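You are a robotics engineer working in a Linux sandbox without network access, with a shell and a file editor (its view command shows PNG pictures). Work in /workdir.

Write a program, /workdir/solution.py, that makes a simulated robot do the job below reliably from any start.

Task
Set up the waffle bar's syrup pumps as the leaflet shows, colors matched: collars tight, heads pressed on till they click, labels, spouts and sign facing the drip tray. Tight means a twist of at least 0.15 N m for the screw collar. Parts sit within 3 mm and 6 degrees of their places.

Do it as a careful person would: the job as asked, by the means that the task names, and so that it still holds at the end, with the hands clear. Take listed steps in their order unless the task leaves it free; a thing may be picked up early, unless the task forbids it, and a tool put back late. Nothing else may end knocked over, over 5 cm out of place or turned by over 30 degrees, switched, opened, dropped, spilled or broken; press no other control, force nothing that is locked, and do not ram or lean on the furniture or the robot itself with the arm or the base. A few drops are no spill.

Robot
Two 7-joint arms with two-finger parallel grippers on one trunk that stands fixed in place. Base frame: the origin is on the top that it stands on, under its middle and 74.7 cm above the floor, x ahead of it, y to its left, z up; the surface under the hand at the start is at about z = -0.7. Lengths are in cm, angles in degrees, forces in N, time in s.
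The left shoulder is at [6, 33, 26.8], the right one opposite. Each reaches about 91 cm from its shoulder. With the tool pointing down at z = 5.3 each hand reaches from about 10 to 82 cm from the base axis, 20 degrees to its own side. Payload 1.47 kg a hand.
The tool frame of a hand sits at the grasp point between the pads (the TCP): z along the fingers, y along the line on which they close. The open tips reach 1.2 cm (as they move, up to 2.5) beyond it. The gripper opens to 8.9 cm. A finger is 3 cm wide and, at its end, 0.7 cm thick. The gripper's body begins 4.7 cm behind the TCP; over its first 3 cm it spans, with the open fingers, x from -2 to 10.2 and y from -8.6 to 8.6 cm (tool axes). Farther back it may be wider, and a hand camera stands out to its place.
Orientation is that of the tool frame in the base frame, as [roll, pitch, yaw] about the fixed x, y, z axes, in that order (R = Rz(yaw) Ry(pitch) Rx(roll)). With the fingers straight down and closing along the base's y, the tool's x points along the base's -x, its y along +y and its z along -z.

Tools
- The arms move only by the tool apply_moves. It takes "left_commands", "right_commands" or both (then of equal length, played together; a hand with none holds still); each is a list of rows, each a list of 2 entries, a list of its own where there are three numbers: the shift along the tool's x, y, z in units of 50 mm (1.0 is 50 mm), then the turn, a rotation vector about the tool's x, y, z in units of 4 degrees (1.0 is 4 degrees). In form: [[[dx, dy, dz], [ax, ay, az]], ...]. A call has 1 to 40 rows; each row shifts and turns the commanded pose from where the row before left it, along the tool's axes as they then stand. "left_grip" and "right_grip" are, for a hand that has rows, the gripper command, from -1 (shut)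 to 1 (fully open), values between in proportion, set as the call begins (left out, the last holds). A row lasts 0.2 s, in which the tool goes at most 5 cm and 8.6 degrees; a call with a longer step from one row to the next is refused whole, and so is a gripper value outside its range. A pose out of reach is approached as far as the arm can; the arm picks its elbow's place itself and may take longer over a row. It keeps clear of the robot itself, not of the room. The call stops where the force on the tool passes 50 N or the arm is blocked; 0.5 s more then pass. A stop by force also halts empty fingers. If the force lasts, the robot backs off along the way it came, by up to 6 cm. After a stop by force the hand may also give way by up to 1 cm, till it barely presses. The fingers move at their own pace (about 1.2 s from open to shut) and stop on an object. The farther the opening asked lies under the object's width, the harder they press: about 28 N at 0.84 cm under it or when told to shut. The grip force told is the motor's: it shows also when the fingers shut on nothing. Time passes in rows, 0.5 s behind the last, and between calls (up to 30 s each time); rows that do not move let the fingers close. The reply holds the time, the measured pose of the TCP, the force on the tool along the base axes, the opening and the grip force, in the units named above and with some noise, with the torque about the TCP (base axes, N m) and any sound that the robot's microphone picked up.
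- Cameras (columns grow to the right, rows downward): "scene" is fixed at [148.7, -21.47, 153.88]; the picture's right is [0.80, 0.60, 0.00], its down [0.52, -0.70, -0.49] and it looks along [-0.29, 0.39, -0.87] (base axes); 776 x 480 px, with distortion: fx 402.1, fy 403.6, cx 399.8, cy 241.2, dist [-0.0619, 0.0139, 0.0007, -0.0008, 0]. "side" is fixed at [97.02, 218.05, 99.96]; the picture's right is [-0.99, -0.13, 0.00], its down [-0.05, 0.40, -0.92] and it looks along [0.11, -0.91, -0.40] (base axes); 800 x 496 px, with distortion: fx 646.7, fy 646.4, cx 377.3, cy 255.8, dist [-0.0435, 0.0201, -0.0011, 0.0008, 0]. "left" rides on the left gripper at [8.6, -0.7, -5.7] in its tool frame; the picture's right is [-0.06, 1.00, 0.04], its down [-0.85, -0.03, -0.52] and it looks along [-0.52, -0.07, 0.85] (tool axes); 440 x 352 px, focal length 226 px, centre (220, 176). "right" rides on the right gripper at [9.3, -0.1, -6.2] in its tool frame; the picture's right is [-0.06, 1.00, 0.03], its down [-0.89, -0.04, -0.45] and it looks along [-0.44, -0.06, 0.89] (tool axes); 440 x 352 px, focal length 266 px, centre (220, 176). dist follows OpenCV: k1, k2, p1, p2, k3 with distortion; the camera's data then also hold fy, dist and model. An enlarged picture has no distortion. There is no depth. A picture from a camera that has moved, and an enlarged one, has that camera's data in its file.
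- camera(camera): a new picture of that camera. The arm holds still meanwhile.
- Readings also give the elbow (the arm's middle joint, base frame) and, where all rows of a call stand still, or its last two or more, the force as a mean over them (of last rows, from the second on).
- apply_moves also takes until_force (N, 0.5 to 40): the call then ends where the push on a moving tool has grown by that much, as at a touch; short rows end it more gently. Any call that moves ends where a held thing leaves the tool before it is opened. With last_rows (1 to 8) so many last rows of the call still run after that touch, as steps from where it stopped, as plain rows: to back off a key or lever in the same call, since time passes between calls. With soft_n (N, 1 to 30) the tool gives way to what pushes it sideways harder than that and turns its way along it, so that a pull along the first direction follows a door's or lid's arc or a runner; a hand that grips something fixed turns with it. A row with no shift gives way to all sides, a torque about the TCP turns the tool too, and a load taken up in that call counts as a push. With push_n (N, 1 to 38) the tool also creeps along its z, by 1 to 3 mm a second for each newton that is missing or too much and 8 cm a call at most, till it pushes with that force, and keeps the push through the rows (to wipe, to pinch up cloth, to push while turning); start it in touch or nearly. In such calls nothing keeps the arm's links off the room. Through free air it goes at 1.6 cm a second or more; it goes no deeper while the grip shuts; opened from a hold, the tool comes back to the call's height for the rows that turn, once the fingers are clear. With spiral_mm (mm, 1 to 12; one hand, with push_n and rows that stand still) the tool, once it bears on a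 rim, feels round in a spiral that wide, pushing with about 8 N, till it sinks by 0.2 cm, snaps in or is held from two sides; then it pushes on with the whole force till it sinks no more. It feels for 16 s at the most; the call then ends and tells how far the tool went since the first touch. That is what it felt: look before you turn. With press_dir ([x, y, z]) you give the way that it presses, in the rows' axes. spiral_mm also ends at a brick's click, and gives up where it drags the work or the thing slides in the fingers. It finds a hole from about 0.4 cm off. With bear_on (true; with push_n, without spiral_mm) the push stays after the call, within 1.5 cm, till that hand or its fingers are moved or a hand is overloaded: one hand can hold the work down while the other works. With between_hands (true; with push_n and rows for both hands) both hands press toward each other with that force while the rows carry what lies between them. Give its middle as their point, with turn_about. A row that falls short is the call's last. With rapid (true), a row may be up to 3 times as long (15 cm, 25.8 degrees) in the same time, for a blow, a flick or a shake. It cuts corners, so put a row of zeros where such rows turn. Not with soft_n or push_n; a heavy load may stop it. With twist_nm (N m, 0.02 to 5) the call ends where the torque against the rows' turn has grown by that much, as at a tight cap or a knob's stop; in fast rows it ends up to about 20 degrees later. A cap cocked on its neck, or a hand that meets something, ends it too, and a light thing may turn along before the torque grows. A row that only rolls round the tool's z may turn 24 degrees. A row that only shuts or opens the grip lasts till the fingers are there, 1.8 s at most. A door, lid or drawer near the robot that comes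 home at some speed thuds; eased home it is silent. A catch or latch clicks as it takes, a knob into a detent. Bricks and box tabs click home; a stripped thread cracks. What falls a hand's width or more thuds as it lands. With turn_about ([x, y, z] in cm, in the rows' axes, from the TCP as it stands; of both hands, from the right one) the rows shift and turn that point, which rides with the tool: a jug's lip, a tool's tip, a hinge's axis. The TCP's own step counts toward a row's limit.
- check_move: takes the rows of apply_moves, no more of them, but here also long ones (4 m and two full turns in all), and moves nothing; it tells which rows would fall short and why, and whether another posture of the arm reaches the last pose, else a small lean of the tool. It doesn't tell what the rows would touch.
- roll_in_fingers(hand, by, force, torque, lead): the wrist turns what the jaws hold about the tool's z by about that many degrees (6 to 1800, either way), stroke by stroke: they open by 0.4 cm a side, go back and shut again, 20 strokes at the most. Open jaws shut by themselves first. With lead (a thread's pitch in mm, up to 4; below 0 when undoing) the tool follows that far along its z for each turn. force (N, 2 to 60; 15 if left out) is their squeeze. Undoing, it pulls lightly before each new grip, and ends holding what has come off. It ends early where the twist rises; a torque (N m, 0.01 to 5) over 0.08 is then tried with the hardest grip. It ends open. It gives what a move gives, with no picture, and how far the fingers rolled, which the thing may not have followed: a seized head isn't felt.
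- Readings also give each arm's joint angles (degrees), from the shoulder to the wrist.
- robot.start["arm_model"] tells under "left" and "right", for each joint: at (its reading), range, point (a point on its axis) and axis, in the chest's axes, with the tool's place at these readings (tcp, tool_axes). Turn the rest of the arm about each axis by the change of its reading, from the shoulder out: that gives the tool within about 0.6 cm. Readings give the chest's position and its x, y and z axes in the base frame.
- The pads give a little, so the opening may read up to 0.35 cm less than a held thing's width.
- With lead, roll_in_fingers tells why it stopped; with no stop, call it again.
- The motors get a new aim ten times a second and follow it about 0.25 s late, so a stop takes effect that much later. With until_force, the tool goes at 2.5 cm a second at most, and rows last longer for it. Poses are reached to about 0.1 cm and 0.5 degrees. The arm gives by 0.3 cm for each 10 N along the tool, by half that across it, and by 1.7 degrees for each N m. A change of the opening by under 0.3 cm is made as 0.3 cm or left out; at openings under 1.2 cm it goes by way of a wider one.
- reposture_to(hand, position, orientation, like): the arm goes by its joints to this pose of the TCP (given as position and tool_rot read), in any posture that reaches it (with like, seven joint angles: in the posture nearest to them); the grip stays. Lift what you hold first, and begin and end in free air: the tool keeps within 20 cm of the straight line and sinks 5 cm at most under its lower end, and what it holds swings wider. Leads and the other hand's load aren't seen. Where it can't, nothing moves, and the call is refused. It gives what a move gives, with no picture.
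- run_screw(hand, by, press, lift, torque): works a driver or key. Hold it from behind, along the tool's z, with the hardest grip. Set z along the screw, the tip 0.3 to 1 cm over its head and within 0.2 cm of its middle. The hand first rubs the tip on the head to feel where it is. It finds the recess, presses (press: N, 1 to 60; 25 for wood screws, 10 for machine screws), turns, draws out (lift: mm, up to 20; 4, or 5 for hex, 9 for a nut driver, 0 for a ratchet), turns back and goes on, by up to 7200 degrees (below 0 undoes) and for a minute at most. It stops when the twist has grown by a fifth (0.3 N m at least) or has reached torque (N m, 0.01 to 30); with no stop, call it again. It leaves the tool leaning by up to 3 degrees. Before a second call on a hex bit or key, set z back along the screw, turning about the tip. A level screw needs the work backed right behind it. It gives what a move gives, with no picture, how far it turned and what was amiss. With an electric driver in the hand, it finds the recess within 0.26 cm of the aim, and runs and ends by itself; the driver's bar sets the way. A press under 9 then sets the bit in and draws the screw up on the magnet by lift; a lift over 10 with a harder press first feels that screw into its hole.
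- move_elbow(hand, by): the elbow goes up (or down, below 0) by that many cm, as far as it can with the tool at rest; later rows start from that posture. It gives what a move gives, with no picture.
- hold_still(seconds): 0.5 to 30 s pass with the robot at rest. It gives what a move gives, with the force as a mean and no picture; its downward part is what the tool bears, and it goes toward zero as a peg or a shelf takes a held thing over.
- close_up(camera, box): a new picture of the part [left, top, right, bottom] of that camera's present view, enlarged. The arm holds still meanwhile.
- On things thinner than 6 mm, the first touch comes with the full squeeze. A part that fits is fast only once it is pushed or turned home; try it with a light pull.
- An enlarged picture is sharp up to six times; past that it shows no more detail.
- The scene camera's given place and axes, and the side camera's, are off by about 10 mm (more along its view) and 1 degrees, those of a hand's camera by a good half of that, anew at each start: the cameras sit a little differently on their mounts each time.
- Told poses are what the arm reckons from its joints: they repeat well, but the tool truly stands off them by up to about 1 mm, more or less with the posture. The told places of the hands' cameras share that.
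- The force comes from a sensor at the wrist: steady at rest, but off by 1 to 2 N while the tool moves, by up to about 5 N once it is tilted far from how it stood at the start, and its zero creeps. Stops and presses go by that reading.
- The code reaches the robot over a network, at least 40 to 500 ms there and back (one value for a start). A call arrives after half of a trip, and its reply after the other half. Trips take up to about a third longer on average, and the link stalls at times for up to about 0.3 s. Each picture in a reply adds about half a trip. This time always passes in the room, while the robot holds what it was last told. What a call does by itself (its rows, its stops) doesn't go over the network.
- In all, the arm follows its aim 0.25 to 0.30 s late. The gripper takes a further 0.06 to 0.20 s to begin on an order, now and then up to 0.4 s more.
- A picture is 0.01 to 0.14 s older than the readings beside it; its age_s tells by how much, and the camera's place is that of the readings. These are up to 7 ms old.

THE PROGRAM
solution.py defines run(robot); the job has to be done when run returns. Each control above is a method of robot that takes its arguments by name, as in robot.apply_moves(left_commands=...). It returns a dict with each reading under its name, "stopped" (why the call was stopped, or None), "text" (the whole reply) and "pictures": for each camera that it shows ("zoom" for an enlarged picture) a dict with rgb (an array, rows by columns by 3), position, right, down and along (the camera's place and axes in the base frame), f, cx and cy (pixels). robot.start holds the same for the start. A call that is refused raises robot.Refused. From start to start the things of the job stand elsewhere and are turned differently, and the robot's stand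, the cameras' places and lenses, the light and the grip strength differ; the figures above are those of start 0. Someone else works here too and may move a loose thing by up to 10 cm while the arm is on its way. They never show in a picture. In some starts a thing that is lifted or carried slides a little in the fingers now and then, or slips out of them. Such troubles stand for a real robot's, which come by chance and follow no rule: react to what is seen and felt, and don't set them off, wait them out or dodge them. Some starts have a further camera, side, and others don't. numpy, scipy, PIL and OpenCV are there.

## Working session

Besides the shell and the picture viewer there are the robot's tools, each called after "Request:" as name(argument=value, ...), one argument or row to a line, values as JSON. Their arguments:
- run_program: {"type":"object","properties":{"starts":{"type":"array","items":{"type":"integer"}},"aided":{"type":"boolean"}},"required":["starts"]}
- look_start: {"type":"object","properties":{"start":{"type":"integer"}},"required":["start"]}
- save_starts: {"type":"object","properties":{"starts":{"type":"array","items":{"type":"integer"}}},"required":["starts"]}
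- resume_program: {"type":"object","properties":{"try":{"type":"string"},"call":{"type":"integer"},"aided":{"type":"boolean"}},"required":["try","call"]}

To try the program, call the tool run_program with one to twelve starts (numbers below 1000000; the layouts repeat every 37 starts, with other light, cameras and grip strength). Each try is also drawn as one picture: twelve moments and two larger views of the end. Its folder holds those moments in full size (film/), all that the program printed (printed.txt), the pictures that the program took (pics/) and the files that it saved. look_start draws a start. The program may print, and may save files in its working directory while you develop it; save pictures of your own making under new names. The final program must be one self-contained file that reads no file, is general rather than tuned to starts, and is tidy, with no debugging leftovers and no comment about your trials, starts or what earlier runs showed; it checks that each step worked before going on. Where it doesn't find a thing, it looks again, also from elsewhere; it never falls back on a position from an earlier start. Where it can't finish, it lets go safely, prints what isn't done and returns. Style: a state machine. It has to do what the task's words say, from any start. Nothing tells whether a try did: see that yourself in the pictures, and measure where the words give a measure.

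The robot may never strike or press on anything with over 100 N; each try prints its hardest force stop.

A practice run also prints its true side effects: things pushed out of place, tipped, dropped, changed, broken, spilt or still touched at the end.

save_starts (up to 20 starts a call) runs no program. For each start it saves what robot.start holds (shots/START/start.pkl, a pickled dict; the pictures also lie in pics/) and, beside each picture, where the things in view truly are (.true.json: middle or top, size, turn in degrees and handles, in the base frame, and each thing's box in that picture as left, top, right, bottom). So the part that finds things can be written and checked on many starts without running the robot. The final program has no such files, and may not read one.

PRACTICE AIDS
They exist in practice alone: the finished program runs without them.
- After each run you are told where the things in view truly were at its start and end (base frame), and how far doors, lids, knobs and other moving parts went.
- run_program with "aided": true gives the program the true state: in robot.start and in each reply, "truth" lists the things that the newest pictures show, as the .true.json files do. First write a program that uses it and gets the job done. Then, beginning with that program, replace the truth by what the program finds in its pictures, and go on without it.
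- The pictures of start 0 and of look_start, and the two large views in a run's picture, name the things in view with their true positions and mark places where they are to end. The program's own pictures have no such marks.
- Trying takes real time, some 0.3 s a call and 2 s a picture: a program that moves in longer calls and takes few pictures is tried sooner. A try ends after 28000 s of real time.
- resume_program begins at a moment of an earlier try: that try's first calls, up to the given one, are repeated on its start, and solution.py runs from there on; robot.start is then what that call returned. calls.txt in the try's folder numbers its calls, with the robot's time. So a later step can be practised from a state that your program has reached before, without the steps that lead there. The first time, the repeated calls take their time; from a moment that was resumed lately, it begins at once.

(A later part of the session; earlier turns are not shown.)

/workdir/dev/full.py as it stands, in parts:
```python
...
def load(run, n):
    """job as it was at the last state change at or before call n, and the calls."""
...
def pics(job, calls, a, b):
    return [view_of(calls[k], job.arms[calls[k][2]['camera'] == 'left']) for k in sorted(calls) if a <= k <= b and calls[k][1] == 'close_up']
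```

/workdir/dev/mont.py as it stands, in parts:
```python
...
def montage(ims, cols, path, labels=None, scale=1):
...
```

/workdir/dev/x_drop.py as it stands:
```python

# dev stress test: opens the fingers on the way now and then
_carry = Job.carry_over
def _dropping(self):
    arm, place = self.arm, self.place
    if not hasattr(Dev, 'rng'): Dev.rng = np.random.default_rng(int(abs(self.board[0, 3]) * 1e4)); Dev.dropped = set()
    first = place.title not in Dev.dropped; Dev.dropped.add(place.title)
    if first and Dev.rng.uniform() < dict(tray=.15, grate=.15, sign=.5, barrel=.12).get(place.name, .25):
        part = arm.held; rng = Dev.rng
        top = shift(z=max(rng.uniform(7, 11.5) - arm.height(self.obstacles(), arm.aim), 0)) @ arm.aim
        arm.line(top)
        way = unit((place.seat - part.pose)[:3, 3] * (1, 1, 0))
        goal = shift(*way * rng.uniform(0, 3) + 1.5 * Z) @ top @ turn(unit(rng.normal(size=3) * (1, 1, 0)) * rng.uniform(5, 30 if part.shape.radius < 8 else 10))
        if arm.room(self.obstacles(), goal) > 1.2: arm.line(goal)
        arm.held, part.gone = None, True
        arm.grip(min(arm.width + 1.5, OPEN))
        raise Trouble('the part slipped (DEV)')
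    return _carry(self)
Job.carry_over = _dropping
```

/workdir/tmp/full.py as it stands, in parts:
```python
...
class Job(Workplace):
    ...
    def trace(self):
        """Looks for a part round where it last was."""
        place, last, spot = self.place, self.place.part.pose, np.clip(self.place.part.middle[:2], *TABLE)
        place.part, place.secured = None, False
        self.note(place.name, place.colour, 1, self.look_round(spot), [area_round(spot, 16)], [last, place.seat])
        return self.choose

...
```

Request:
run_program(
  starts=[324,330,352,333,334,335,337,338,340,342,343,345],
  aided=true,
)

```text
start 324: the program ran to its end; ended at 1860 s after 816 calls; force stops 0; side effects: none; picture: runs/031_start324/film.png
truly, at the start (base frame, cm): maple syrup crock middle [43.3, -30.0, 5.3], turned -90.0 degrees; blueberry syrup crock middle [38.7, -50.9, 4.5], turned -20.0 degrees; strawberry syrup crock middle [34.7, -34.8, 4.5], turned -90.0 degrees; pump barrel middle [42.4, 14.3, 5.9], turned -165.0 degrees; pump barrel middle [50.8, 15.6, 1.8], turned 94.0 degrees; pump barrel middle [59.7, 37.3, 1.2], turned 117.0 degrees; long drip tray middle [65.0, -32.2, 1.7], turned 93.0 degrees; drip grate middle [63.7, -3.2, 1.5], turned 93.0 degrees; waffle bar sign middle [44.9, -41.6, 6.2], turned -87.0 degrees; screw collar middle [68.5, 11.8, 1.6], turned 47.0 degrees; screw collar middle [54.1, 35.5, 1.3], turned 66.0 degrees; screw collar middle [44.8, 33.7, 1.6], turned -136.0 degrees; orange pump head middle [65.8, 23.0, 2.0], turned 14.0 degrees; blue pump head middle [61.6, 16.5, 2.0], turned 71.0 degrees; red pump head middle [36.2, 26.8, 2.0], turned -38.0 degrees; syrup caddy middle [47.6, -6.2, 2.7], turned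 93.0 degrees
truly, at the end (base frame, cm): maple syrup crock middle [42.9, -19.2, 6.5], turned 91.0 degrees; blueberry syrup crock middle [42.9, -10.7, 6.5], turned 91.0 degrees; strawberry syrup crock middle [42.9, -2.3, 6.5], turned 91.0 degrees; pump barrel middle [42.9, -19.3, 9.5], turned 84.0 degrees; pump barrel middle [43.0, -10.7, 9.5], turned 121.0 degrees; pump barrel middle [42.9, -2.3, 9.5], turned -108.0 degrees; long drip tray middle [50.9, -10.9, 2.4], turned -90.0 degrees; drip grate middle [51.0, -10.9, 3.4], turned 90.0 degrees; waffle bar sign middle [42.9, 6.0, 7.6], turned 90.0 degrees; screw collar middle [42.9, -10.7, 10.8], turned 79.0 degrees; screw collar middle [42.9, -2.3, 10.8], turned -157.0 degrees; screw collar middle [42.9, -19.2, 10.8], turned -166.0 degrees; orange pump head middle [44.9, -19.3, 14.4], turned 90.0 degrees; blue pump head middle [44.9, -10.6, 14.4], turned 91.0 degrees; red pump head middle [44.9, -2.3, 14.4], turned 89.0 degrees
grate: the part does not sit right
blue pump's crock: the part slipped (DEV)
blue pump's barrel: the part slipped (DEV)
blue pump's head: the part slipped (DEV)
blue pump's head: the part does not sit right
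The syrup pumps are set up.
mem 252 calls 816 pics 242 real 3009s cpu 194s

start 330: the program ran to its end; ended at 1884 s after 875 calls; force stops 0; side effects: none; picture: runs/031_start330/film.png
truly, at the start (base frame, cm): maple syrup crock middle [37.0, -14.1, 5.0], turned 82.0 degrees; blueberry syrup crock middle [30.6, -26.8, 4.7], turned 62.0 degrees; strawberry syrup crock middle [43.3, -36.5, 4.2], turned -162.0 degrees; pump barrel middle [32.3, 38.5, 0.8], turned 7.0 degrees; pump barrel middle [50.8, 38.0, 1.6], turned -112.0 degrees; pump barrel middle [43.5, 34.1, 1.6], turned -8.0 degrees; long drip tray middle [63.0, -24.0, 1.4], turned -86.0 degrees; drip grate middle [60.3, 11.3, 1.2], turned 88.0 degrees; waffle bar sign middle [38.7, -25.5, 5.9], turned 87.0 degrees; screw collar middle [34.8, 52.7, 0.5], turned 10.0 degrees; screw collar middle [45.3, 54.4, 0.5], turned -78.0 degrees; screw collar middle [36.2, 31.4, 1.3], turned -57.0 degrees; orange pump head middle [65.2, 31.8, 1.8], turned -84.0 degrees; blue pump head middle [60.6, 47.2, 1.8], turned -116.0 degrees; red pump head middle [62.7, 40.0, 1.8], turned 164.0 degrees; syrup caddy middle [44.1, 9.6, 2.4], turned 88.0 degrees
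truly, at the end (base frame, cm): maple syrup crock middle [39.8, -2.6, 6.2], turned 89.0 degrees; blueberry syrup crock middle [40.0, 6.0, 6.2], turned 88.0 degrees; strawberry syrup crock middle [40.5, 14.5, 6.2], turned 88.0 degrees; pump barrel middle [40.5, 14.5, 9.2], turned -162.0 degrees; pump barrel middle [39.8, -2.6, 9.2], turned -27.0 degrees; pump barrel middle [40.1, 6.1, 9.2], turned -57.0 degrees; long drip tray middle [48.1, 5.8, 2.1], turned 88.0 degrees; drip grate middle [48.2, 5.9, 3.1], turned -92.0 degrees; waffle bar sign middle [40.7, 22.7, 7.3], turned 89.0 degrees; screw collar middle [40.5, 14.5, 10.6], turned -34.0 degrees; screw collar middle [40.0, 6.0, 10.6], turned 54.0 degrees; screw collar middle [39.8, -2.6, 10.6], turned -7.0 degrees; orange pump head middle [41.7, -2.7, 14.1], turned 88.0 degrees; blue pump head middle [42.1, 6.1, 14.1], turned 90.0 degrees; red pump head middle [42.4, 14.4, 14.1], turned 88.0 degrees
grate: the part slipped out of the fingers
red pump's crock: the part is not where it was
red pump's collar: the part slipped (DEV)
blue pump's head: the part slipped (DEV)
red pump's head: the part slipped (DEV)
The syrup pumps are set up.
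mem 249 calls 875 pics 249 real 3139s cpu 232s

start 352: the program ran to its end; ended at 1594 s after 717 calls; force stops 0; side effects: none; picture: runs/031_start352/film.png
truly, at the start (base frame, cm): maple syrup crock middle [40.1, -18.0, 4.7], turned -100.0 degrees; blueberry syrup crock middle [54.2, -37.4, 3.9], turned -31.0 degrees; strawberry syrup crock middle [50.9, -19.8, 4.7], turned 97.0 degrees; pump barrel middle [28.2, 41.4, 1.0], turned 156.0 degrees; pump barrel middle [35.7, 37.2, 1.3], turned -67.0 degrees; pump barrel middle [48.2, 43.0, 1.3], turned -163.0 degrees; long drip tray middle [61.6, -17.0, 1.1], turned 97.0 degrees; drip grate middle [58.3, 11.8, 0.9], turned 97.0 degrees; waffle bar sign middle [42.3, -27.8, 5.6], turned -83.0 degrees; screw collar middle [41.4, 27.5, 1.0], turned 101.0 degrees; screw collar middle [51.5, 53.2, 0.2], turned -41.0 degrees; screw collar middle [36.7, 38.1, 4.2], turned -110.0 degrees; orange pump head middle [49.7, 35.6, 1.4], turned 72.0 degrees; blue pump head middle [44.0, 48.1, 1.4], turned 158.0 degrees; red pump head middle [58.7, 37.4, 1.4], turned 81.0 degrees; syrup caddy middle [42.5, 7.7, 2.1], turned 97.0 degrees
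truly, at the end (base frame, cm): maple syrup crock middle [40.2, -5.0, 5.9], turned 97.0 degrees; blueberry syrup crock middle [39.2, 3.5, 5.9], turned 98.0 degrees; strawberry syrup crock middle [38.2, 11.9, 5.9], turned 97.0 degrees; pump barrel middle [39.1, 3.4, 8.9], turned 117.0 degrees; pump barrel middle [38.2, 11.9, 8.9], turned -145.0 degrees; pump barrel middle [40.1, -5.0, 8.9], turned -52.0 degrees; long drip tray middle [47.1, 4.4, 1.8], turned 97.0 degrees; drip grate middle [47.2, 4.3, 2.8], turned -83.0 degrees; waffle bar sign middle [37.2, 20.2, 7.0], turned 97.0 degrees; screw collar middle [40.2, -5.0, 10.3], turned 15.0 degrees; screw collar middle [39.2, 3.5, 10.3], turned 82.0 degrees; screw collar middle [38.2, 11.9, 10.3], turned -138.0 degrees; orange pump head middle [42.1, -4.8, 13.8], turned 97.0 degrees; blue pump head middle [41.1, 3.6, 13.8], turned 96.0 degrees; red pump head middle [40.1, 12.1, 13.8], turned 97.0 degrees
red pump's collar: the part slipped (DEV)
The syrup pumps are set up.
mem 253 calls 717 pics 211 real 2861s cpu 258s

start 333: the program ran to its end; ended at 1584 s after 775 calls; force stops 0; side effects: none; picture: runs/031_start333/film.png
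truly, at the start (base frame, cm): maple syrup crock middle [33.7, -31.8, 3.8], turned -36.0 degrees; blueberry syrup crock middle [58.6, -36.5, 3.8], turned -59.0 degrees; strawberry syrup crock middle [52.7, -19.5, 4.6], turned 95.0 degrees; pump barrel middle [32.1, 38.9, 0.9], turned 45.0 degrees; pump barrel middle [34.2, 32.3, 1.1], turned 25.0 degrees; pump barrel middle [44.7, 40.8, 1.1], turned 18.0 degrees; long drip tray middle [63.6, -17.1, 1.0], turned 95.0 degrees; drip grate middle [61.2, 11.8, 0.8], turned 95.0 degrees; waffle bar sign middle [43.8, -27.2, 5.5], turned -85.0 degrees; screw collar middle [68.3, 14.1, 0.9], turned 134.0 degrees; screw collar middle [42.4, 33.3, 0.9], turned 91.0 degrees; screw collar middle [49.1, 47.8, 0.9], turned 50.0 degrees; orange pump head middle [56.1, 39.6, 1.3], turned -94.0 degrees; blue pump head middle [42.7, 47.4, 1.3], turned 109.0 degrees; red pump head middle [64.6, 41.5, 1.3], turned 103.0 degrees; syrup bar leaflet middle [20.1, 0.0, 12.5], turned 100.0 degrees
truly, at the end (base frame, cm): maple syrup crock middle [42.5, -4.3, 5.8], turned 96.0 degrees; blueberry syrup crock middle [41.8, 4.2, 5.8], turned 95.0 degrees; strawberry syrup crock middle [41.1, 12.6, 5.8], turned 95.0 degrees; pump barrel middle [41.1, 12.6, 8.8], turned -47.0 degrees; pump barrel middle [41.8, 4.2, 8.8], turned -76.0 degrees; pump barrel middle [42.5, -4.3, 8.8], turned -43.0 degrees; long drip tray middle [49.7, 4.9, 1.7], turned 95.0 degrees; drip grate middle [49.8, 4.9, 2.7], turned 95.0 degrees; waffle bar sign middle [40.4, 20.9, 6.9], turned 95.0 degrees; screw collar middle [41.1, 12.6, 10.2], turned 19.0 degrees; screw collar middle [41.8, 4.2, 10.2], turned -84.0 degrees; screw collar middle [42.5, -4.3, 10.2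], turned -147.0 degrees; orange pump head middle [44.5, -4.1, 13.7], turned 95.0 degrees; blue pump head middle [43.8, 4.3, 13.7], turned 94.0 degrees; red pump head middle [43.1, 12.8, 13.7], turned 95.0 degrees; folded orange t-shirt middle [31.6, 50.3, -12.3]
sign: the part slipped (DEV)
The syrup pumps are set up.
mem 317 calls 775 pics 238 real 2817s cpu 282s

start 334: the program ran to its end; ended at 1826 s after 881 calls; force stops 0; side effects: none; picture: runs/031_start334/film.png
truly, at the start (base frame, cm): maple syrup crock middle [25.6, -30.8, 3.6], turned -7.0 degrees; blueberry syrup crock middle [60.3, -49.7, 3.6], turned 115.0 degrees; strawberry syrup crock middle [30.9, -44.5, 4.1], turned -162.0 degrees; pump barrel middle [36.7, 30.3, 0.7], turned 21.0 degrees; pump barrel middle [44.2, 27.6, 5.0], turned -23.0 degrees; pump barrel middle [41.4, 40.2, 0.2], turned 97.0 degrees; long drip tray middle [57.1, -30.2, 0.8], turned 84.0 degrees; drip grate middle [60.1, -1.4, 0.6], turned 84.0 degrees; waffle bar sign middle [35.8, -36.5, 5.3], turned -96.0 degrees; screw collar middle [50.3, 20.5, 0.7], turned 58.0 degrees; screw collar middle [58.6, 28.9, 0.7], turned 89.0 degrees; screw collar middle [54.6, 40.2, -0.1], turned -178.0 degrees; orange pump head middle [62.1, 21.7, 1.1], turned 2.0 degrees; blue pump head middle [66.6, 40.5, 0.3], turned -88.0 degrees; red pump head middle [64.9, -4.2, 1.1], turned -17.0 degrees; syrup caddy middle [43.9, -1.9, 1.8], turned 84.0 degrees
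truly, at the end (base frame, cm): maple syrup crock middle [38.7, -13.8, 5.6], turned 84.0 degrees; blueberry syrup crock middle [39.7, -5.4, 5.6], turned 84.0 degrees; strawberry syrup crock middle [40.5, 3.2, 5.6], turned 85.0 degrees; pump barrel middle [39.7, -5.3, 8.6], turned 107.0 degrees; pump barrel middle [38.7, -13.8, 8.6], turned 171.0 degrees; pump barrel middle [40.6, 3.2, 8.6], turned 112.0 degrees; long drip tray middle [47.6, -6.2, 1.5], turned -96.0 degrees; drip grate middle [47.6, -6.3, 2.5], turned -96.0 degrees; waffle bar sign middle [41.4, 11.3, 6.7], turned 84.0 degrees; screw collar middle [39.7, -5.4, 10.0], turned 22.0 degrees; screw collar middle [38.7, -13.8, 10.0], turned 69.0 degrees; screw collar middle [40.5, 3.2, 10.0], turned -12.0 degrees; orange pump head middle [40.7, -14.0, 13.5], turned 85.0 degrees; blue pump head middle [41.7, -5.5, 13.5], turned 83.0 degrees; red pump head middle [42.5, 3.0, 13.6], turned 84.0 degrees
orange pump's crock: the part slipped (DEV)
red pump's crock: the part is not where it was
orange pump's barrel: the part slipped (DEV)
orange pump's collar: the part slipped (DEV)
orange pump's head: the part slipped (DEV)
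red pump's head: the part slipped (DEV)
sign: the part slipped (DEV)
The syrup pumps are set up.
mem 295 calls 881 pics 256 real 2920s cpu 214s

start 335: the program ran to its end; ended at 1902 s after 856 calls; force stops 0; side effects: none; picture: runs/031_start335/film.png
truly, at the start (base frame, cm): maple syrup crock middle [35.9, -11.2, 4.9], turned 106.0 degrees; blueberry syrup crock middle [29.1, -27.7, 4.1], turned 21.0 degrees; strawberry syrup crock middle [46.6, -33.5, 4.1], turned -90.0 degrees; pump barrel middle [68.4, 38.6, 0.9], turned -89.0 degrees; pump barrel middle [40.8, 44.7, 1.5], turned 165.0 degrees; pump barrel middle [43.8, 56.9, 0.7], turned 54.0 degrees; long drip tray middle [60.7, -14.9, 1.3], turned 92.0 degrees; drip grate middle [59.7, 14.1, 1.1], turned 92.0 degrees; waffle bar sign middle [40.4, -24.1, 5.8], turned 92.0 degrees; screw collar middle [65.4, 30.7, 1.2], turned -117.0 degrees; screw collar middle [43.5, 37.5, 1.2], turned -149.0 degrees; screw collar middle [35.4, 36.2, 1.2], turned 132.0 degrees; orange pump head middle [57.8, 42.3, 1.6], turned -113.0 degrees; blue pump head middle [34.3, 52.2, 1.6], turned -147.0 degrees; red pump head middle [57.8, 33.7, 1.6], turned 67.0 degrees; syrup bar leaflet middle [19.6, 4.7, 12.9], turned 91.0 degrees
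truly, at the end (base frame, cm): maple syrup crock middle [39.9, -1.1, 6.1], turned 92.0 degrees; blueberry syrup crock middle [39.5, 7.3, 6.1], turned 93.0 degrees; strawberry syrup crock middle [39.1, 15.8, 6.1], turned 92.0 degrees; pump barrel middle [39.5, 7.4, 9.1], turned 102.0 degrees; pump barrel middle [39.9, -1.1, 9.1], turned 116.0 degrees; pump barrel middle [39.1, 15.8, 9.1], turned 133.0 degrees; long drip tray middle [47.5, 7.6, 2.0], turned 92.0 degrees; drip grate middle [47.6, 7.7, 3.0], turned 92.0 degrees; waffle bar sign middle [38.9, 24.0, 7.2], turned 92.0 degrees; screw collar middle [39.5, 7.3, 10.5], turned -91.0 degrees; screw collar middle [39.9, -1.1, 10.5], turned 107.0 degrees; screw collar middle [39.1, 15.8, 10.5], turned -110.0 degrees; orange pump head middle [41.9, -1.0, 14.0], turned 92.0 degrees; blue pump head middle [41.5, 7.5, 14.0], turned 93.0 degrees; red pump head middle [41.1, 15.9, 14.0], turned 93.0 degrees; folded orange t-shirt middle [31.5, 54.5, -13.9]
grate: the part slipped (DEV)
orange pump's crock: the part slipped (DEV)
blue pump's crock: the part slipped (DEV)
orange pump's collar: the part slipped (DEV)
red pump's collar: the part slipped (DEV)
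The syrup pumps are set up.
mem 300 calls 856 pics 258 real 3039s cpu 257s

start 337: the program ran to its end; ended at 1709 s after 762 calls; force stops 2, the hardest at 50 N; side effects: none; picture: runs/031_start337/film.png
truly, at the start (base frame, cm): maple syrup crock middle [30.3, -36.2, 4.3], turned -106.0 degrees; blueberry syrup crock middle [28.8, -23.6, 3.9], turned -105.0 degrees; strawberry syrup crock middle [39.0, -17.7, 4.7], turned -82.0 degrees; pump barrel middle [32.7, 27.0, 0.5], turned 78.0 degrees; pump barrel middle [60.6, 35.6, 1.3], turned -97.0 degrees; pump barrel middle [66.2, 31.9, 1.3], turned -27.0 degrees; long drip tray middle [60.4, -24.4, 1.1], turned 84.0 degrees; drip grate middle [63.4, 4.4, 0.9], turned 84.0 degrees; waffle bar sign middle [39.1, -30.7, 5.6], turned -96.0 degrees; screw collar middle [71.3, 20.1, 1.0], turned -157.0 degrees; screw collar middle [42.6, 41.7, 1.0], turned -128.0 degrees; screw collar middle [58.7, 48.0, 0.2], turned -150.0 degrees; orange pump head middle [60.0, 22.9, 1.4], turned -93.0 degrees; blue pump head middle [53.3, 37.8, 1.4], turned -30.0 degrees; red pump head middle [73.1, 27.7, 1.4], turned 21.0 degrees; syrup bar leaflet middle [19.7, 4.0, 12.6], turned 87.0 degrees
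truly, at the end (base frame, cm): maple syrup crock middle [42.0, -7.9, 5.9], turned 85.0 degrees; blueberry syrup crock middle [42.9, 0.6, 5.9], turned 82.0 degrees; strawberry syrup crock middle [43.9, 8.9, 5.9], turned 85.0 degrees; pump barrel middle [43.8, 8.9, 8.9], turned 163.0 degrees; pump barrel middle [42.1, -7.9, 8.9], turned -44.0 degrees; pump barrel middle [43.0, 0.5, 8.9], turned -58.0 degrees; long drip tray middle [50.9, -0.2, 1.8], turned 84.0 degrees; drip grate middle [51.0, -0.1, 2.8], turned 84.0 degrees; waffle bar sign middle [44.6, 17.1, 7.0], turned 85.0 degrees; screw collar middle [42.9, 0.6, 10.3], turned 27.0 degrees; screw collar middle [42.0, -7.9, 10.3], turned 57.0 degrees; screw collar middle [43.9, 8.9, 10.3], turned -26.0 degrees; orange pump head middle [44.1, -8.1, 13.8], turned 84.0 degrees; blue pump head middle [44.9, 0.3, 13.8], turned 84.0 degrees; red pump head middle [45.8, 8.7, 13.8], turned 84.0 degrees
blue pump's crock: the part is not where it was
red pump's crock: the part slipped (DEV)
blue pump's head: the part slipped (DEV)
blue pump's head: the part does not sit right
The syrup pumps are set up.
mem 250 calls 762 pics 223 real 2822s cpu 183s

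start 338: the program ran to its end; ended at 1776 s after 852 calls; force stops 0; side effects: none; picture: runs/031_start338/film.png
truly, at the start (base frame, cm): maple syrup crock middle [38.9, -21.0, 4.4], turned -9.0 degrees; blueberry syrup crock middle [43.6, -45.6, 3.6], turned 101.0 degrees; strawberry syrup crock middle [32.7, -33.6, 4.0], turned -173.0 degrees; pump barrel middle [34.7, 29.6, 0.4], turned -170.0 degrees; pump barrel middle [38.6, 42.6, 0.4], turned 150.0 degrees; pump barrel middle [62.6, 37.3, 1.0], turned -51.0 degrees; long drip tray middle [61.5, -26.6, 0.8], turned 89.0 degrees; drip grate middle [62.1, 2.4, 0.6], turned 89.0 degrees; waffle bar sign middle [40.8, -34.6, 5.3], turned -91.0 degrees; screw collar middle [68.4, 0.9, 0.7], turned -87.0 degrees; screw collar middle [47.0, 23.8, 0.7], turned 117.0 degrees; screw collar middle [56.9, 45.3, -0.1], turned 147.0 degrees; orange pump head middle [56.7, 37.5, 1.1], turned -35.0 degrees; blue pump head middle [46.8, 44.3, 0.3], turned -68.0 degrees; red pump head middle [61.3, 22.6, 1.1], turned 90.0 degrees; syrup caddy middle [45.9, 0.5, 1.8], turned 89.0 degrees
truly, at the end (base frame, cm): maple syrup crock middle [41.8, -11.7, 5.6], turned 90.0 degrees; blueberry syrup crock middle [42.0, -3.3, 5.6], turned 89.0 degrees; strawberry syrup crock middle [42.2, 5.3, 5.6], turned 90.0 degrees; pump barrel middle [42.1, 5.3, 8.6], turned 179.0 degrees; pump barrel middle [42.0, -3.3, 8.6], turned -60.0 degrees; pump barrel middle [41.7, -11.7, 8.6], turned -10.0 degrees; long drip tray middle [49.9, -3.2, 1.5], turned 89.0 degrees; drip grate middle [50.0, -3.2, 2.5], turned -91.0 degrees; waffle bar sign middle [42.3, 13.6, 6.7], turned 89.0 degrees; screw collar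 middle [41.8, -11.7, 10.0], turned 109.0 degrees; screw collar middle [42.0, -3.3, 10.0], turned 110.0 degrees; screw collar middle [42.2, 5.3, 10.0], turned -55.0 degrees; orange pump head middle [43.7, -11.7, 13.5], turned 90.0 degrees; blue pump head middle [44.0, -3.3, 13.6], turned 89.0 degrees; red pump head middle [44.1, 5.2, 13.5], turned 89.0 degrees
grate: the part slipped (DEV)
grate: the part does not go in
red pump's crock: the part slipped (DEV)
orange pump's barrel: the part slipped out of the fingers
orange pump's barrel: the part slipped (DEV)
red pump's barrel: the part slipped (DEV)
The syrup pumps are set up.
mem 253 calls 852 pics 246 real 2874s cpu 203s

start 340: the program ran to its end; ended at 1923 s after 964 calls; force stops 0; side effects: none; picture: runs/031_start340/film.png
truly, at the start (base frame, cm): maple syrup crock middle [35.1, -19.1, 4.9], turned -24.0 degrees; blueberry syrup crock middle [32.4, -35.9, 4.1], turned -7.0 degrees; strawberry syrup crock middle [48.6, -20.0, 4.9], turned 88.0 degrees; pump barrel middle [26.7, 33.2, 0.7], turned -155.0 degrees; pump barrel middle [38.3, 49.3, 1.1], turned 129.0 degrees; pump barrel middle [57.2, 51.1, 0.6], turned -70.0 degrees; long drip tray middle [59.7, -18.8, 1.3], turned 88.0 degrees; drip grate middle [60.5, 10.2, 1.1], turned 88.0 degrees; waffle bar sign middle [38.9, -26.7, 5.8], turned -92.0 degrees; screw collar middle [64.9, 42.6, 1.2], turned -107.0 degrees; screw collar middle [61.4, 50.1, 0.4], turned -67.0 degrees; screw collar middle [48.4, 50.4, 0.8], turned 158.0 degrees; orange pump head middle [52.6, 35.9, 1.6], turned 123.0 degrees; blue pump head middle [66.4, 4.0, 1.6], turned -9.0 degrees; red pump head middle [50.6, 42.9, 1.6], turned 119.0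 degrees; syrup caddy middle [44.2, 8.4, 2.3], turned 88.0 degrees
truly, at the end (base frame, cm): maple syrup crock middle [40.1, -3.7, 6.1], turned 89.0 degrees; blueberry syrup crock middle [40.3, 4.8, 6.1], turned 89.0 degrees; strawberry syrup crock middle [40.5, 13.3, 6.1], turned 89.0 degrees; pump barrel middle [40.6, 13.3, 9.1], turned -85.0 degrees; pump barrel middle [40.1, -3.6, 9.1], turned -62.0 degrees; pump barrel middle [40.3, 4.9, 9.1], turned -53.0 degrees; long drip tray middle [48.3, 4.5, 2.0], turned 88.0 degrees; drip grate middle [48.4, 4.4, 3.0], turned 88.0 degrees; waffle bar sign middle [40.7, 21.5, 7.2], turned 88.0 degrees; screw collar middle [40.1, -3.7, 10.4], turned 92.0 degrees; screw collar middle [40.5, 13.3, 10.4], turned 177.0 degrees; screw collar middle [40.3, 4.8, 10.4], turned 49.0 degrees; orange pump head middle [42.1, -3.7, 14.0], turned 88.0 degrees; blue pump head middle [42.3, 4.8, 14.0], turned 88.0 degrees; red pump head middle [42.6, 13.3, 14.0], turned 89.0 degrees
tray: the part slipped out of the fingers
orange pump's crock: the part slipped (DEV)
orange pump's collar: the part slipped (DEV)
blue pump's collar: the part slipped out of the fingers
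red pump's collar: the part slipped (DEV)
orange pump's head: the part slipped (DEV)
red pump's head: the part slipped (DEV)
The syrup pumps are set up.
mem 298 calls 964 pics 283 real 3085s cpu 256s

start 342: the program ran to its end; ended at 2091 s after 978 calls; force stops 1, the hardest at 50 N; side effects: none; picture: runs/031_start342/film.png
truly, at the start (base frame, cm): maple syrup crock middle [66.1, -20.9, 4.6], turned -168.0 degrees; blueberry syrup crock middle [25.4, -35.9, 3.8], turned 24.0 degrees; strawberry syrup crock middle [46.5, -29.8, 4.6], turned 84.0 degrees; pump barrel middle [42.0, 19.9, 5.2], turned -32.0 degrees; pump barrel middle [61.7, 40.4, 0.4], turned 12.0 degrees; pump barrel middle [55.6, 37.4, 1.1], turned -79.0 degrees; long drip tray middle [57.6, -29.4, 1.0], turned 84.0 degrees; drip grate middle [60.6, -0.6, 0.8], turned 84.0 degrees; waffle bar sign middle [36.4, -35.8, 5.5], turned -96.0 degrees; screw collar middle [52.8, 19.7, 0.9], turned -24.0 degrees; screw collar middle [38.0, 26.8, 0.9], turned 114.0 degrees; screw collar middle [50.5, 27.1, 0.9], turned -43.0 degrees; orange pump head middle [41.8, 44.0, 0.6], turned 95.0 degrees; blue pump head middle [63.0, 30.0, 1.4], turned 20.0 degrees; red pump head middle [66.8, 15.6, 1.4], turned 176.0 degrees; syrup caddy middle [44.3, -1.2, 2.0], turned 84.0 degrees
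truly, at the end (base frame, cm): maple syrup crock middle [39.2, -12.9, 5.8], turned 85.0 degrees; blueberry syrup crock middle [40.1, -4.4, 5.8], turned 84.0 degrees; strawberry syrup crock middle [41.0, 3.9, 5.8], turned 85.0 degrees; pump barrel middle [39.2, -13.0, 8.8], turned 50.0 degrees; pump barrel middle [40.2, -4.4, 8.8], turned -93.0 degrees; pump barrel middle [41.0, 3.9, 8.8], turned 85.0 degrees; long drip tray middle [48.0, -5.3, 1.7], turned 84.0 degrees; drip grate middle [48.1, -5.3, 2.7], turned -96.0 degrees; waffle bar sign middle [41.8, 12.2, 6.9], turned 84.0 degrees; screw collar middle [40.1, -4.4, 10.2], turned 69.0 degrees; screw collar middle [41.0, 3.9, 10.2], turned -123.0 degrees; screw collar middle [39.2, -12.9, 10.2], turned 165.0 degrees; orange pump head middle [41.2, -13.3, 13.7], turned 80.0 degrees; blue pump head middle [42.2, -4.6, 13.7], turned 84.0 degrees; red pump head middle [42.9, 3.7, 13.7], turned 84.0 degrees
grate: the part is not where it was
blue pump's barrel: the part slipped out of the fingers
orange pump's collar: the part slipped (DEV)
orange pump's collar: the part slipped out of the fingers
blue pump's collar: the part slipped (DEV)
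blue pump's head: the part slipped (DEV)
red pump's head: the part does not sit right
sign: the part slipped (DEV)
The syrup pumps are set up.
mem 327 calls 978 pics 297 real 3476s cpu 337s

start 343: the program ran to its end; ended at 1570 s after 807 calls; force stops 1, the hardest at 50 N; side effects: none; picture: runs/031_start343/film.png
truly, at the start (base frame, cm): maple syrup crock middle [41.7, -20.2, 5.1], turned 39.0 degrees; blueberry syrup crock middle [40.4, -39.4, 4.6], turned 28.0 degrees; strawberry syrup crock middle [53.2, -20.8, 5.1], turned 95.0 degrees; pump barrel middle [65.0, 35.3, 1.6], turned -96.0 degrees; pump barrel middle [41.8, 30.6, 1.6], turned 176.0 degrees; pump barrel middle [40.2, 38.3, 5.7], turned -110.0 degrees; long drip tray middle [64.0, -18.4, 1.5], turned 95.0 degrees; drip grate middle [61.6, 10.5, 1.3], turned 95.0 degrees; waffle bar sign middle [44.3, -28.6, 6.0], turned -85.0 degrees; screw collar middle [51.5, 27.0, 1.4], turned 66.0 degrees; screw collar middle [49.5, 47.5, 1.4], turned -168.0 degrees; screw collar middle [38.4, 44.5, 1.4], turned -174.0 degrees; orange pump head middle [47.3, 34.8, 1.8], turned -28.0 degrees; blue pump head middle [61.6, 41.1, 1.8], turned -145.0 degrees; red pump head middle [70.4, 17.4, 1.0], turned 15.0 degrees; syrup caddy middle [45.7, 6.9, 2.5], turned 95.0 degrees
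truly, at the end (base frame, cm): maple syrup crock middle [43.0, -5.7, 6.3], turned 96.0 degrees; blueberry syrup crock middle [42.2, 2.8, 6.3], turned 95.0 degrees; strawberry syrup crock middle [41.5, 11.2, 6.3], turned 95.0 degrees; pump barrel middle [42.3, 2.7, 9.3], turned -11.0 degrees; pump barrel middle [41.5, 11.2, 9.3], turned -80.0 degrees; pump barrel middle [42.9, -5.8, 9.3], turned 93.0 degrees; long drip tray middle [50.2, 3.4, 2.2], turned 95.0 degrees; drip grate middle [50.3, 3.3, 3.2], turned 95.0 degrees; waffle bar sign middle [40.7, 19.5, 7.4], turned 95.0 degrees; screw collar middle [42.2, 2.8, 10.7], turned -26.0 degrees; screw collar middle [43.0, -5.7, 10.7], turned 22.0 degrees; screw collar middle [41.5, 11.2, 10.7], turned -34.0 degrees; orange pump head middle [44.9, -5.6, 14.2], turned 95.0 degrees; blue pump head middle [44.3, 2.9, 14.2], turned 95.0 degrees; red pump head middle [43.5, 11.3, 14.2], turned 95.0 degrees
orange pump's crock: the part slipped (DEV)
red pump's barrel: the left arm did not get there: stopped in row 13 (left hand): the force on the tool changed by as much as was asked; the commanded pose now lies on the row's line, as far along as the tool got
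orange pump's collar: the part slipped (DEV)
blue pump's collar: the part slipped (DEV)
red pump's head: the part does not sit right
sign: the part slipped (DEV)
The syrup pumps are set up.
mem 307 calls 807 pics 233 real 2800s cpu 255s

start 345: the program ran to its end; ended at 2219 s after 1041 calls; force stops 0; side effects: none; picture: runs/031_start345/film.png
truly, at the start (base frame, cm): maple syrup crock middle [36.5, -34.3, 4.4], turned 41.0 degrees; blueberry syrup crock middle [40.8, -49.2, 4.1], turned -174.0 degrees; strawberry syrup crock middle [52.8, -32.8, 4.5], turned 89.0 degrees; pump barrel middle [35.9, 18.5, 0.5], turned 143.0 degrees; pump barrel middle [57.3, 30.8, 1.1], turned 76.0 degrees; pump barrel middle [60.4, 38.4, 0.3], turned -33.0 degrees; long drip tray middle [63.9, -31.4, 0.9], turned 89.0 degrees; drip grate middle [64.2, -2.4, 0.7], turned 89.0 degrees; waffle bar sign middle [43.3, -39.7, 5.4], turned -91.0 degrees; screw collar middle [70.3, 7.5, 0.8], turned -157.0 degrees; screw collar middle [52.3, 22.4, 0.8], turned 5.0 degrees; screw collar middle [52.2, 34.8, 0.8], turned -26.0 degrees; orange pump head middle [43.4, 37.6, 0.5], turned 7.0 degrees; blue pump head middle [69.7, 24.2, 1.3], turned -141.0 degrees; red pump head middle [60.5, 18.1, 1.3], turned -133.0 degrees; syrup caddy middle [48.0, -4.5, 1.9], turned 89.0 degrees
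truly, at the end (base frame, cm): maple syrup crock middle [43.9, -16.7, 5.7], turned 90.0 degrees; blueberry syrup crock middle [44.1, -8.3, 5.7], turned 89.0 degrees; strawberry syrup crock middle [44.2, 0.3, 5.7], turned 90.0 degrees; pump barrel middle [44.0, -8.3, 8.7], turned 174.0 degrees; pump barrel middle [44.0, -16.8, 8.7], turned -53.0 degrees; pump barrel middle [44.3, 0.2, 8.7], turned 35.0 degrees; long drip tray middle [52.1, -8.2, 1.6], turned 89.0 degrees; drip grate middle [52.2, -8.3, 2.6], turned 89.0 degrees; waffle bar sign middle [66.2, 10.6, 5.0], turned 0.0 degrees; screw collar middle [44.2, 0.3, 10.1], turned 22.0 degrees; screw collar middle [43.9, -16.7, 10.1], turned 143.0 degrees; screw collar middle [44.1, -8.3, 10.1], turned 154.0 degrees; orange pump head middle [46.0, -16.8, 13.6], turned 90.0 degrees; blue pump head middle [46.0, -8.3, 13.6], turned 89.0 degrees; red pump head middle [46.2, 0.2, 13.7], turned 89.0 degrees
orange pump's collar: the part slipped (DEV)
red pump's collar: the part slipped (DEV)
sign: the part slipped (DEV)
sign: the fingers did not get the part
sign: the fingers did not get the part
Not done: sign.
mem 555 calls 1041 pics 343 real 3880s cpu 810s
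```

```bash
cd /workdir; cp -r src old/src_v2_run031; n=$(grep -n "DEV" runs/031_start345/trace.txt | tail -1 | cut -d: -f1); tail -n +$n runs/031_start345/trace.txt | grep -v "plan_pick.*inf\| \.[lrp]\|misfit\|== choose\|== locate\|search" | awk '{$1=$1};1' | cut -c1-170 | awk '/plan_pick/{l=$0;next} {if(l)print l;l="";print}' | head -70
```

```text
tail: invalid number of lines: ‘+’
```

```bash
cd /workdir && cat > dev/short.sh <<'E'
#!/bin/bash
# short.sh RUN a b : condensed trace
awk -v a=$2 -v b=$3 '$1>=a && $1<=b' /workdir/runs/$1/trace.txt | grep -v "plan_pick.*inf\| \.[lrp]\|misfit\|== choose\|== locate\|== recover\|fit pick\|marked" | awk '{$1=$1};1' | cut -c1-${4:-165} | awk '/plan_pick/{l=$0;next} {if(l)print l;l="";print}'
E
chmod +x dev/short.sh; grep -m1 "== locate .sign" runs/031_start345/trace.txt; dev/short.sh 031_start345 740 1041 | grep -v search | head -75
```

```text
 672 == locate [sign] left 2459s
748 == take_stock [sign] left 2742s
754 == seek [sign] left 2787s
798 == take_stock [sign] left 2998s
804 == seek [sign] left 3036s
814 == take_stock [sign] left 3067s
826 refine sign [75.25 56.51 -0.14] z[-0.8 0.03 0.6 ] yaw-91.8 ERR[ 27.26 106.27 0.37] tilt 53.0/96 yaw 89.0
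838 refine sign [78.02 43.69 2.44] z[ 0.03 1. -0.01] yaw-178.1 ERR[34.15 98.29 -0.14] tilt 90.8/96 yaw 89.0
838 == plan [sign] left 3148s
838 plan_pick left 8.3 [61.7 11.02 3.94] z[ 0.71 -0.19 -0.68] yaw12.1 3.0 0.0s
838 == nudge [sign] left 3149s
838 plan_pick left 2.0 [77.57 48.56 7.25] z[ 0.37 -0.21 -0.91] yaw150.0 2.2 0.2s
857 refine sign [72.16 61.96 2.96] z[-0.77 0.06 0.64] yaw-91.3 ERR[ 24.33 111.86 3.65] tilt 50.3/96 yaw 89.0
857 == plan [sign] left 3212s
857 plan_pick left 6.1 [65.21 62.51 8.75] z[ 0.77 -0.06 -0.64] yaw88.7 3.0 0.3s
857 == pick [sign] left 3214s
862 refine sign [64.48 62.56 9.23] z[ 0.76 -0.06 -0.65] yaw-92.7 ERR[ 24.29 111.86 3.5 ] tilt 130.2/96 yaw 89.0
866 TROUBLE the fingers did not get the part
868 == trace [sign] left 3236s
889 refine sign [66.24 59.47 2.47] z[-0.07 0.61 0.79] yaw-177.9 ERR[ 21.88 112.14 3.9 ] tilt 38.1/96 yaw 89.0
889 == plan [sign] left 3291s
889 plan_pick left 15.8 [66.16 58.52 4.25] z[ 0.02 0.67 -0.74] yaw-84.7 7.8 0.5s
889 == pick [sign] left 3292s
893 refine sign [65.54 65.58 10.32] z[ 0.07 -0.61 -0.79] yaw-178.0 ERR[ 21.88 112.12 3.88] tilt 142.0/96 yaw 89.0
897 TROUBLE the fingers did not get the part
899 == trace [sign] left 3314s
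907 == seek [sign] left 3329s
951 == take_stock [sign] left 3515s
958 == seek [sign] right 3558s
1003 == take_stock [sign] left 3753s
1016 refine sign [ 43.83 -54.6 2.08] z[0.03 0.99 0.1 ] yaw85.2 ERR[-0.03 -0.02 0.07] tilt 84.4/96 yaw 89.0
1022 refine sign [ 43.8 -54.62 2.05] z[0.03 0.99 0.1 ] yaw84.2 ERR[-0.05 -0.04 0.04] tilt 84.4/96 yaw 89.0
1022 == plan [sign] right 3815s
1022 plan_pick right 10.3 [ 43.83 -53.56 2.55] z[ 0.03 0.77 -0.63] yaw88.8 3.0 0.2s
1022 == pick [sign] right 3816s
1026 refine sign [ 44.1 -44.65 3.03] z[-0.03 -0.99 -0.1 ] yaw84.5 ERR[-0.05 -0.02 0.04] tilt 95.6/96 yaw 89.0
1031 fit __init__ 1 share 0.60 [-0.01 0.01 -0. ] 0.3
1032 == put_down [sign] right 3839s
1037 !r apply 21 {'until_force': 4} [65.73, 10.65, 9.15] [180.0, 45.0, 179.8] F [0.4, 0.6, -0.1] w 0.8 {'stopped': 'TOUCH'}
1039 == finish [sign] right 3875s
```

```bash
cd /workdir && dev/short.sh 031_start345 672 1024 | grep "search sign\|TROUBLE\|== trace\|== seek" | cut -c1-150 | head -40; cat dev/v.py; export OMP_NUM_THREADS=1; cat > dev/t_x.py <<'E'
from dev.full import *
job,calls,st=load('031_start345',700)
V=pics(job,calls,690,703)[-3:]+pics(job,calls,833,838)[:2]+pics(job,calls,884,889)[:1]+pics(job,calls,1017,1022)[:2]
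montage([v.rgb for v in V],4,'tmp/m.png',None,1)
E
python -m dev.t_x
```

```text
679 search sign [1.14, 0.16, 0.15, 0.11] [ 43.29 -39.65 0.45] z[-0. -0. 1.] yaw89.6 ERR[-0.03 0.04 0.05] tilt 0.2/0 yaw -91.0 2.2s
695 == trace [sign] right 2502s
703 search sign [0.23, 0.22, 0.14, 0.14] [ 57.24 -45.57 3.13] z[-1. -0. -0.02] yaw-86.6 ERR[8.25 4.02 0.52] tilt 91.3/96 yaw 89.0 4.5s
703 == seek [sign] right 2516s
714 search sign [0.19, 0.19, 0.12, 0.1] [20.65 37.65 3.5 ] z[ 0.63 -0.7 0.33] yaw46.9 ERR[-20.19 83.74 2.63] tilt 70.9/96 yaw 89.0 11.8s
748 search sign [0.48, 0.38, 0.36, 0.33] [ 13.37 -31.9 -0.4 ] z[ 0.61 -0.1 0.79] yaw86.2 ERR[-27.59 17.21 1.04] tilt 37.9/96 yaw 89.0 32.0s
748 search sign [0.46, 0.34, 0.34, 0.33] [14.38 36.29 0.86] z[ 0.52 -0.52 0.68] yaw-109.6 ERR[-27.03 83.29 1.76] tilt 47.2/96 yaw 89.0 31.0s
748 search sign [0.5, 0.43, 0.39, 0.38] [ 12.59 -29.92 0.92] z[ 0.62 -0.33 0.71] yaw85.2 ERR[-28.3 18.02 1.97] tilt 44.8/96 yaw 89.0 58.1s
754 search sign [0.43, 0.25, 0.17, 0.14] [85.57 4.33 1.06] z[ 0.12 -0.99 -0.12] yaw12.9 ERR[42.17 49.01 -2.04] tilt 96.9/96 yaw 89.0 6.4s
754 == seek [sign] left 2787s
764 search sign [0.36, 0.23, 0.16, 0.15] [21.17 29.14 2.95] z[0.55 0.75 0.37] yaw136.9 ERR[-20.1 82.49 2.31] tilt 68.1/96 yaw 89.0 9.9s
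798 search sign [1.17, 0.91, 0.77, 0.72] [84.27 41.01 0.47] z[-0.63 -0.54 0.55] yaw-66.1 ERR[37.09 87.92 0.75] tilt 56.3/96 yaw 89.0 29.1s
798 search sign [1.14, 0.72, 0.65, 0.65] [84.73 41.18 -0.23] z[-0.73 0.08 0.68] yaw-93.4 ERR[37.08 91.19 0.66] tilt 47.3/96 yaw 89.0 29.7s
798 search sign [1.19, 1.1, 0.9, 0.8] [82.93 63.54 1.53] z[-0.11 -0.99 0.1 ] yaw-11.2 ERR[ 38.38 108.19 -0.49] tilt 84.4/96 yaw 89.0 55.0s
804 search sign [0.36, 0.26, 0.23, 0.11] [27.68 21.71 1.13] z[-0. 1. -0.01] yaw-179.2 ERR[-16.34 76.3 -1.45] tilt 90.9/96 yaw 89.0 4.5s
804 == seek [sign] left 3036s
814 search sign [0.45, 0.27, 0.22, 0.21] [51.02 44.36 4.55] z[ 0. -0.91 0.42] yaw0.2 ERR[ 7.04 89.43 4.17] tilt 65.0/96 yaw 89.0 10.3s
820 search sign [0.62, 0.33, 0.26, 0.24] [63.5 54.65 2.6 ] z[-0.4 -0.69 0.6 ] yaw-56.3 ERR[ 17.49 100.79 3.09] tilt 53.3/96 yaw 89.0 3.6s
826 search sign [0.59, 0.35, 0.3, 0.19] [75.24 56.46 -0.13] z[-0.8 0.07 0.6 ] yaw-93.3 ERR[ 27.26 106.4 0.37] tilt 53.1/96 yaw 89.0 4.6s
832 search sign [0.46, 0.28, 0.27, 0.27] [83.84 59.42 -0.34] z[-0.74 0.24 0.63] yaw-101.2 ERR[ 36.13 110.24 0.29] tilt 51.3/96 yaw 89.0 5.1s
838 search sign [0.54, 0.31, 0.2, 0.17] [78.35 43.75 2.94] z[-0.01 1. -0.1 ] yaw-157.4 ERR[34.28 98.32 -0.04] tilt 95.6/96 yaw 89.0 4.4s
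851 search sign [0.64, 0.33, 0.29, 0.25] [65.19 57.42 -0.44] z[ 1. -0.01 0.01] yaw89.4 ERR[ 26.19 106.96 -2.9 ] tilt 89.5/96 yaw 89.0 5.0s
857 search sign [0.5, 0.44, 0.4, 0.28] [72.18 61.98 2.99] z[-0.77 0.06 0.64] yaw-93.6 ERR[ 24.35 111.88 3.69] tilt 50.3/96 yaw 89.0 5.1s
866 TROUBLE the fingers did not get the part
868 == trace [sign] left 3236s
877 search sign [0.69, 0.61, 0.37, 0.28] [78.77 56.45 2.25] z[-0.01 -1. -0. ] yaw-0.5 ERR[ 34.72 101.05 -0.25] tilt 90.0/96 yaw 89.0 2.9s
883 search sign [0.75, 0.37, 0.18, 0.18] [68.58 64.57 1.13] z[-0.01 -1. -0.01] yaw-0.1 ERR[ 24.54 109.18 -1.42] tilt 90.6/96 yaw 89.0 4.9s
889 search sign [0.56, 0.22, 0.21, 0.16] [66.24 59.47 2.46] z[-0.07 0.61 0.79] yaw-177.9 ERR[ 21.88 112.13 3.9 ] tilt 38.1/96 yaw 89.0 5.4s
897 TROUBLE the fingers did not get the part
899 == trace [sign] left 3314s
907 search sign [0.5, 0.26, 0.25, 0.25] [83.95 47.19 1.35] z[-0.22 0.09 0.97] yaw157.6 ERR[38.84 97.25 3.71] tilt 13.8/96 yaw 89.0 2.9s
907 == seek [sign] left 3329s
917 search sign [0.21, 0.18, 0.17, 0.16] [36.65 38.73 -0.7 ] z[ 1. -0.01 0.04] yaw89.6 ERR[-2.35 88.3 -3. ] tilt 87.8/96 yaw 89.0 10.0s
951 search sign [0.64, 0.62, 0.39, 0.37] [13.71 33.5 -0.16] z[0.6 0.04 0.8 ] yaw-88.7 ERR[-27.29 83.28 1.34] tilt 36.8/96 yaw 89.0 28.5s
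951 search sign [0.65, 0.37, 0.34, 0.32] [13.57 33.34 -0.34] z[0.59 0.12 0.8 ] yaw-86.0 ERR[-27.47 83.54 1.15] tilt 37.2/96 yaw 89.0 26.1s
951 search sign [0.72, 0.63, 0.6, 0.47] [13.6 33.9 -0.3] z[ 0.6 -0.02 0.8 ] yaw-90.6 ERR[-27.4 83.39 1.19] tilt 36.9/96 yaw 89.0 48.1s
958 search sign [0.3, 0.19, 0.19, 0.15] [ 80. -19.41 3.59] z[0.01 1. 0.01] yaw179.6 ERR[36.07 35.19 1.12] tilt 89.6/96 yaw 89.0 6.4s
958 == seek [sign] right 3558s
969 search sign [0.36, 0.26, 0.13, 0.12] [24.24 42.28 4.44] z[ 0.26 -0.95 0.16] yaw18.1 ERR[-18.45 87.12 2.74] tilt 80.7/96 yaw 89.0 9.3s
1003 search sign [0.34, 0.3, 0.24, 0.23] [ 9.72 27.46 0.88] z[0.86 0.48 0.18] yaw115.2 ERR[-29.99 79.48 -0.74] tilt 79.8/96 yaw 89.0 27.2s
"""python -m dev.v RUN a b [n] [scale] [raw]: pictures of calls a..b with the things as known at call n (default b)."""
from dev.full import *
run, a, b = sys.argv[1], int(sys.argv[2]), int(sys.argv[3])
n = int(sys.argv[4]) if len(sys.argv) > 4 else b
sc = float(sys.argv[5]) if len(sys.argv) > 5 else 1
job, calls, st = load(run, n); V = pics(job, calls, a, b)
T = [] if len(sys.argv) > 6 else job.things
montage([draw(v, T, T) for v in V], min(len(V), int(4 / sc)), 'tmp/m.png', [v.n for v in V], sc / 2)
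```

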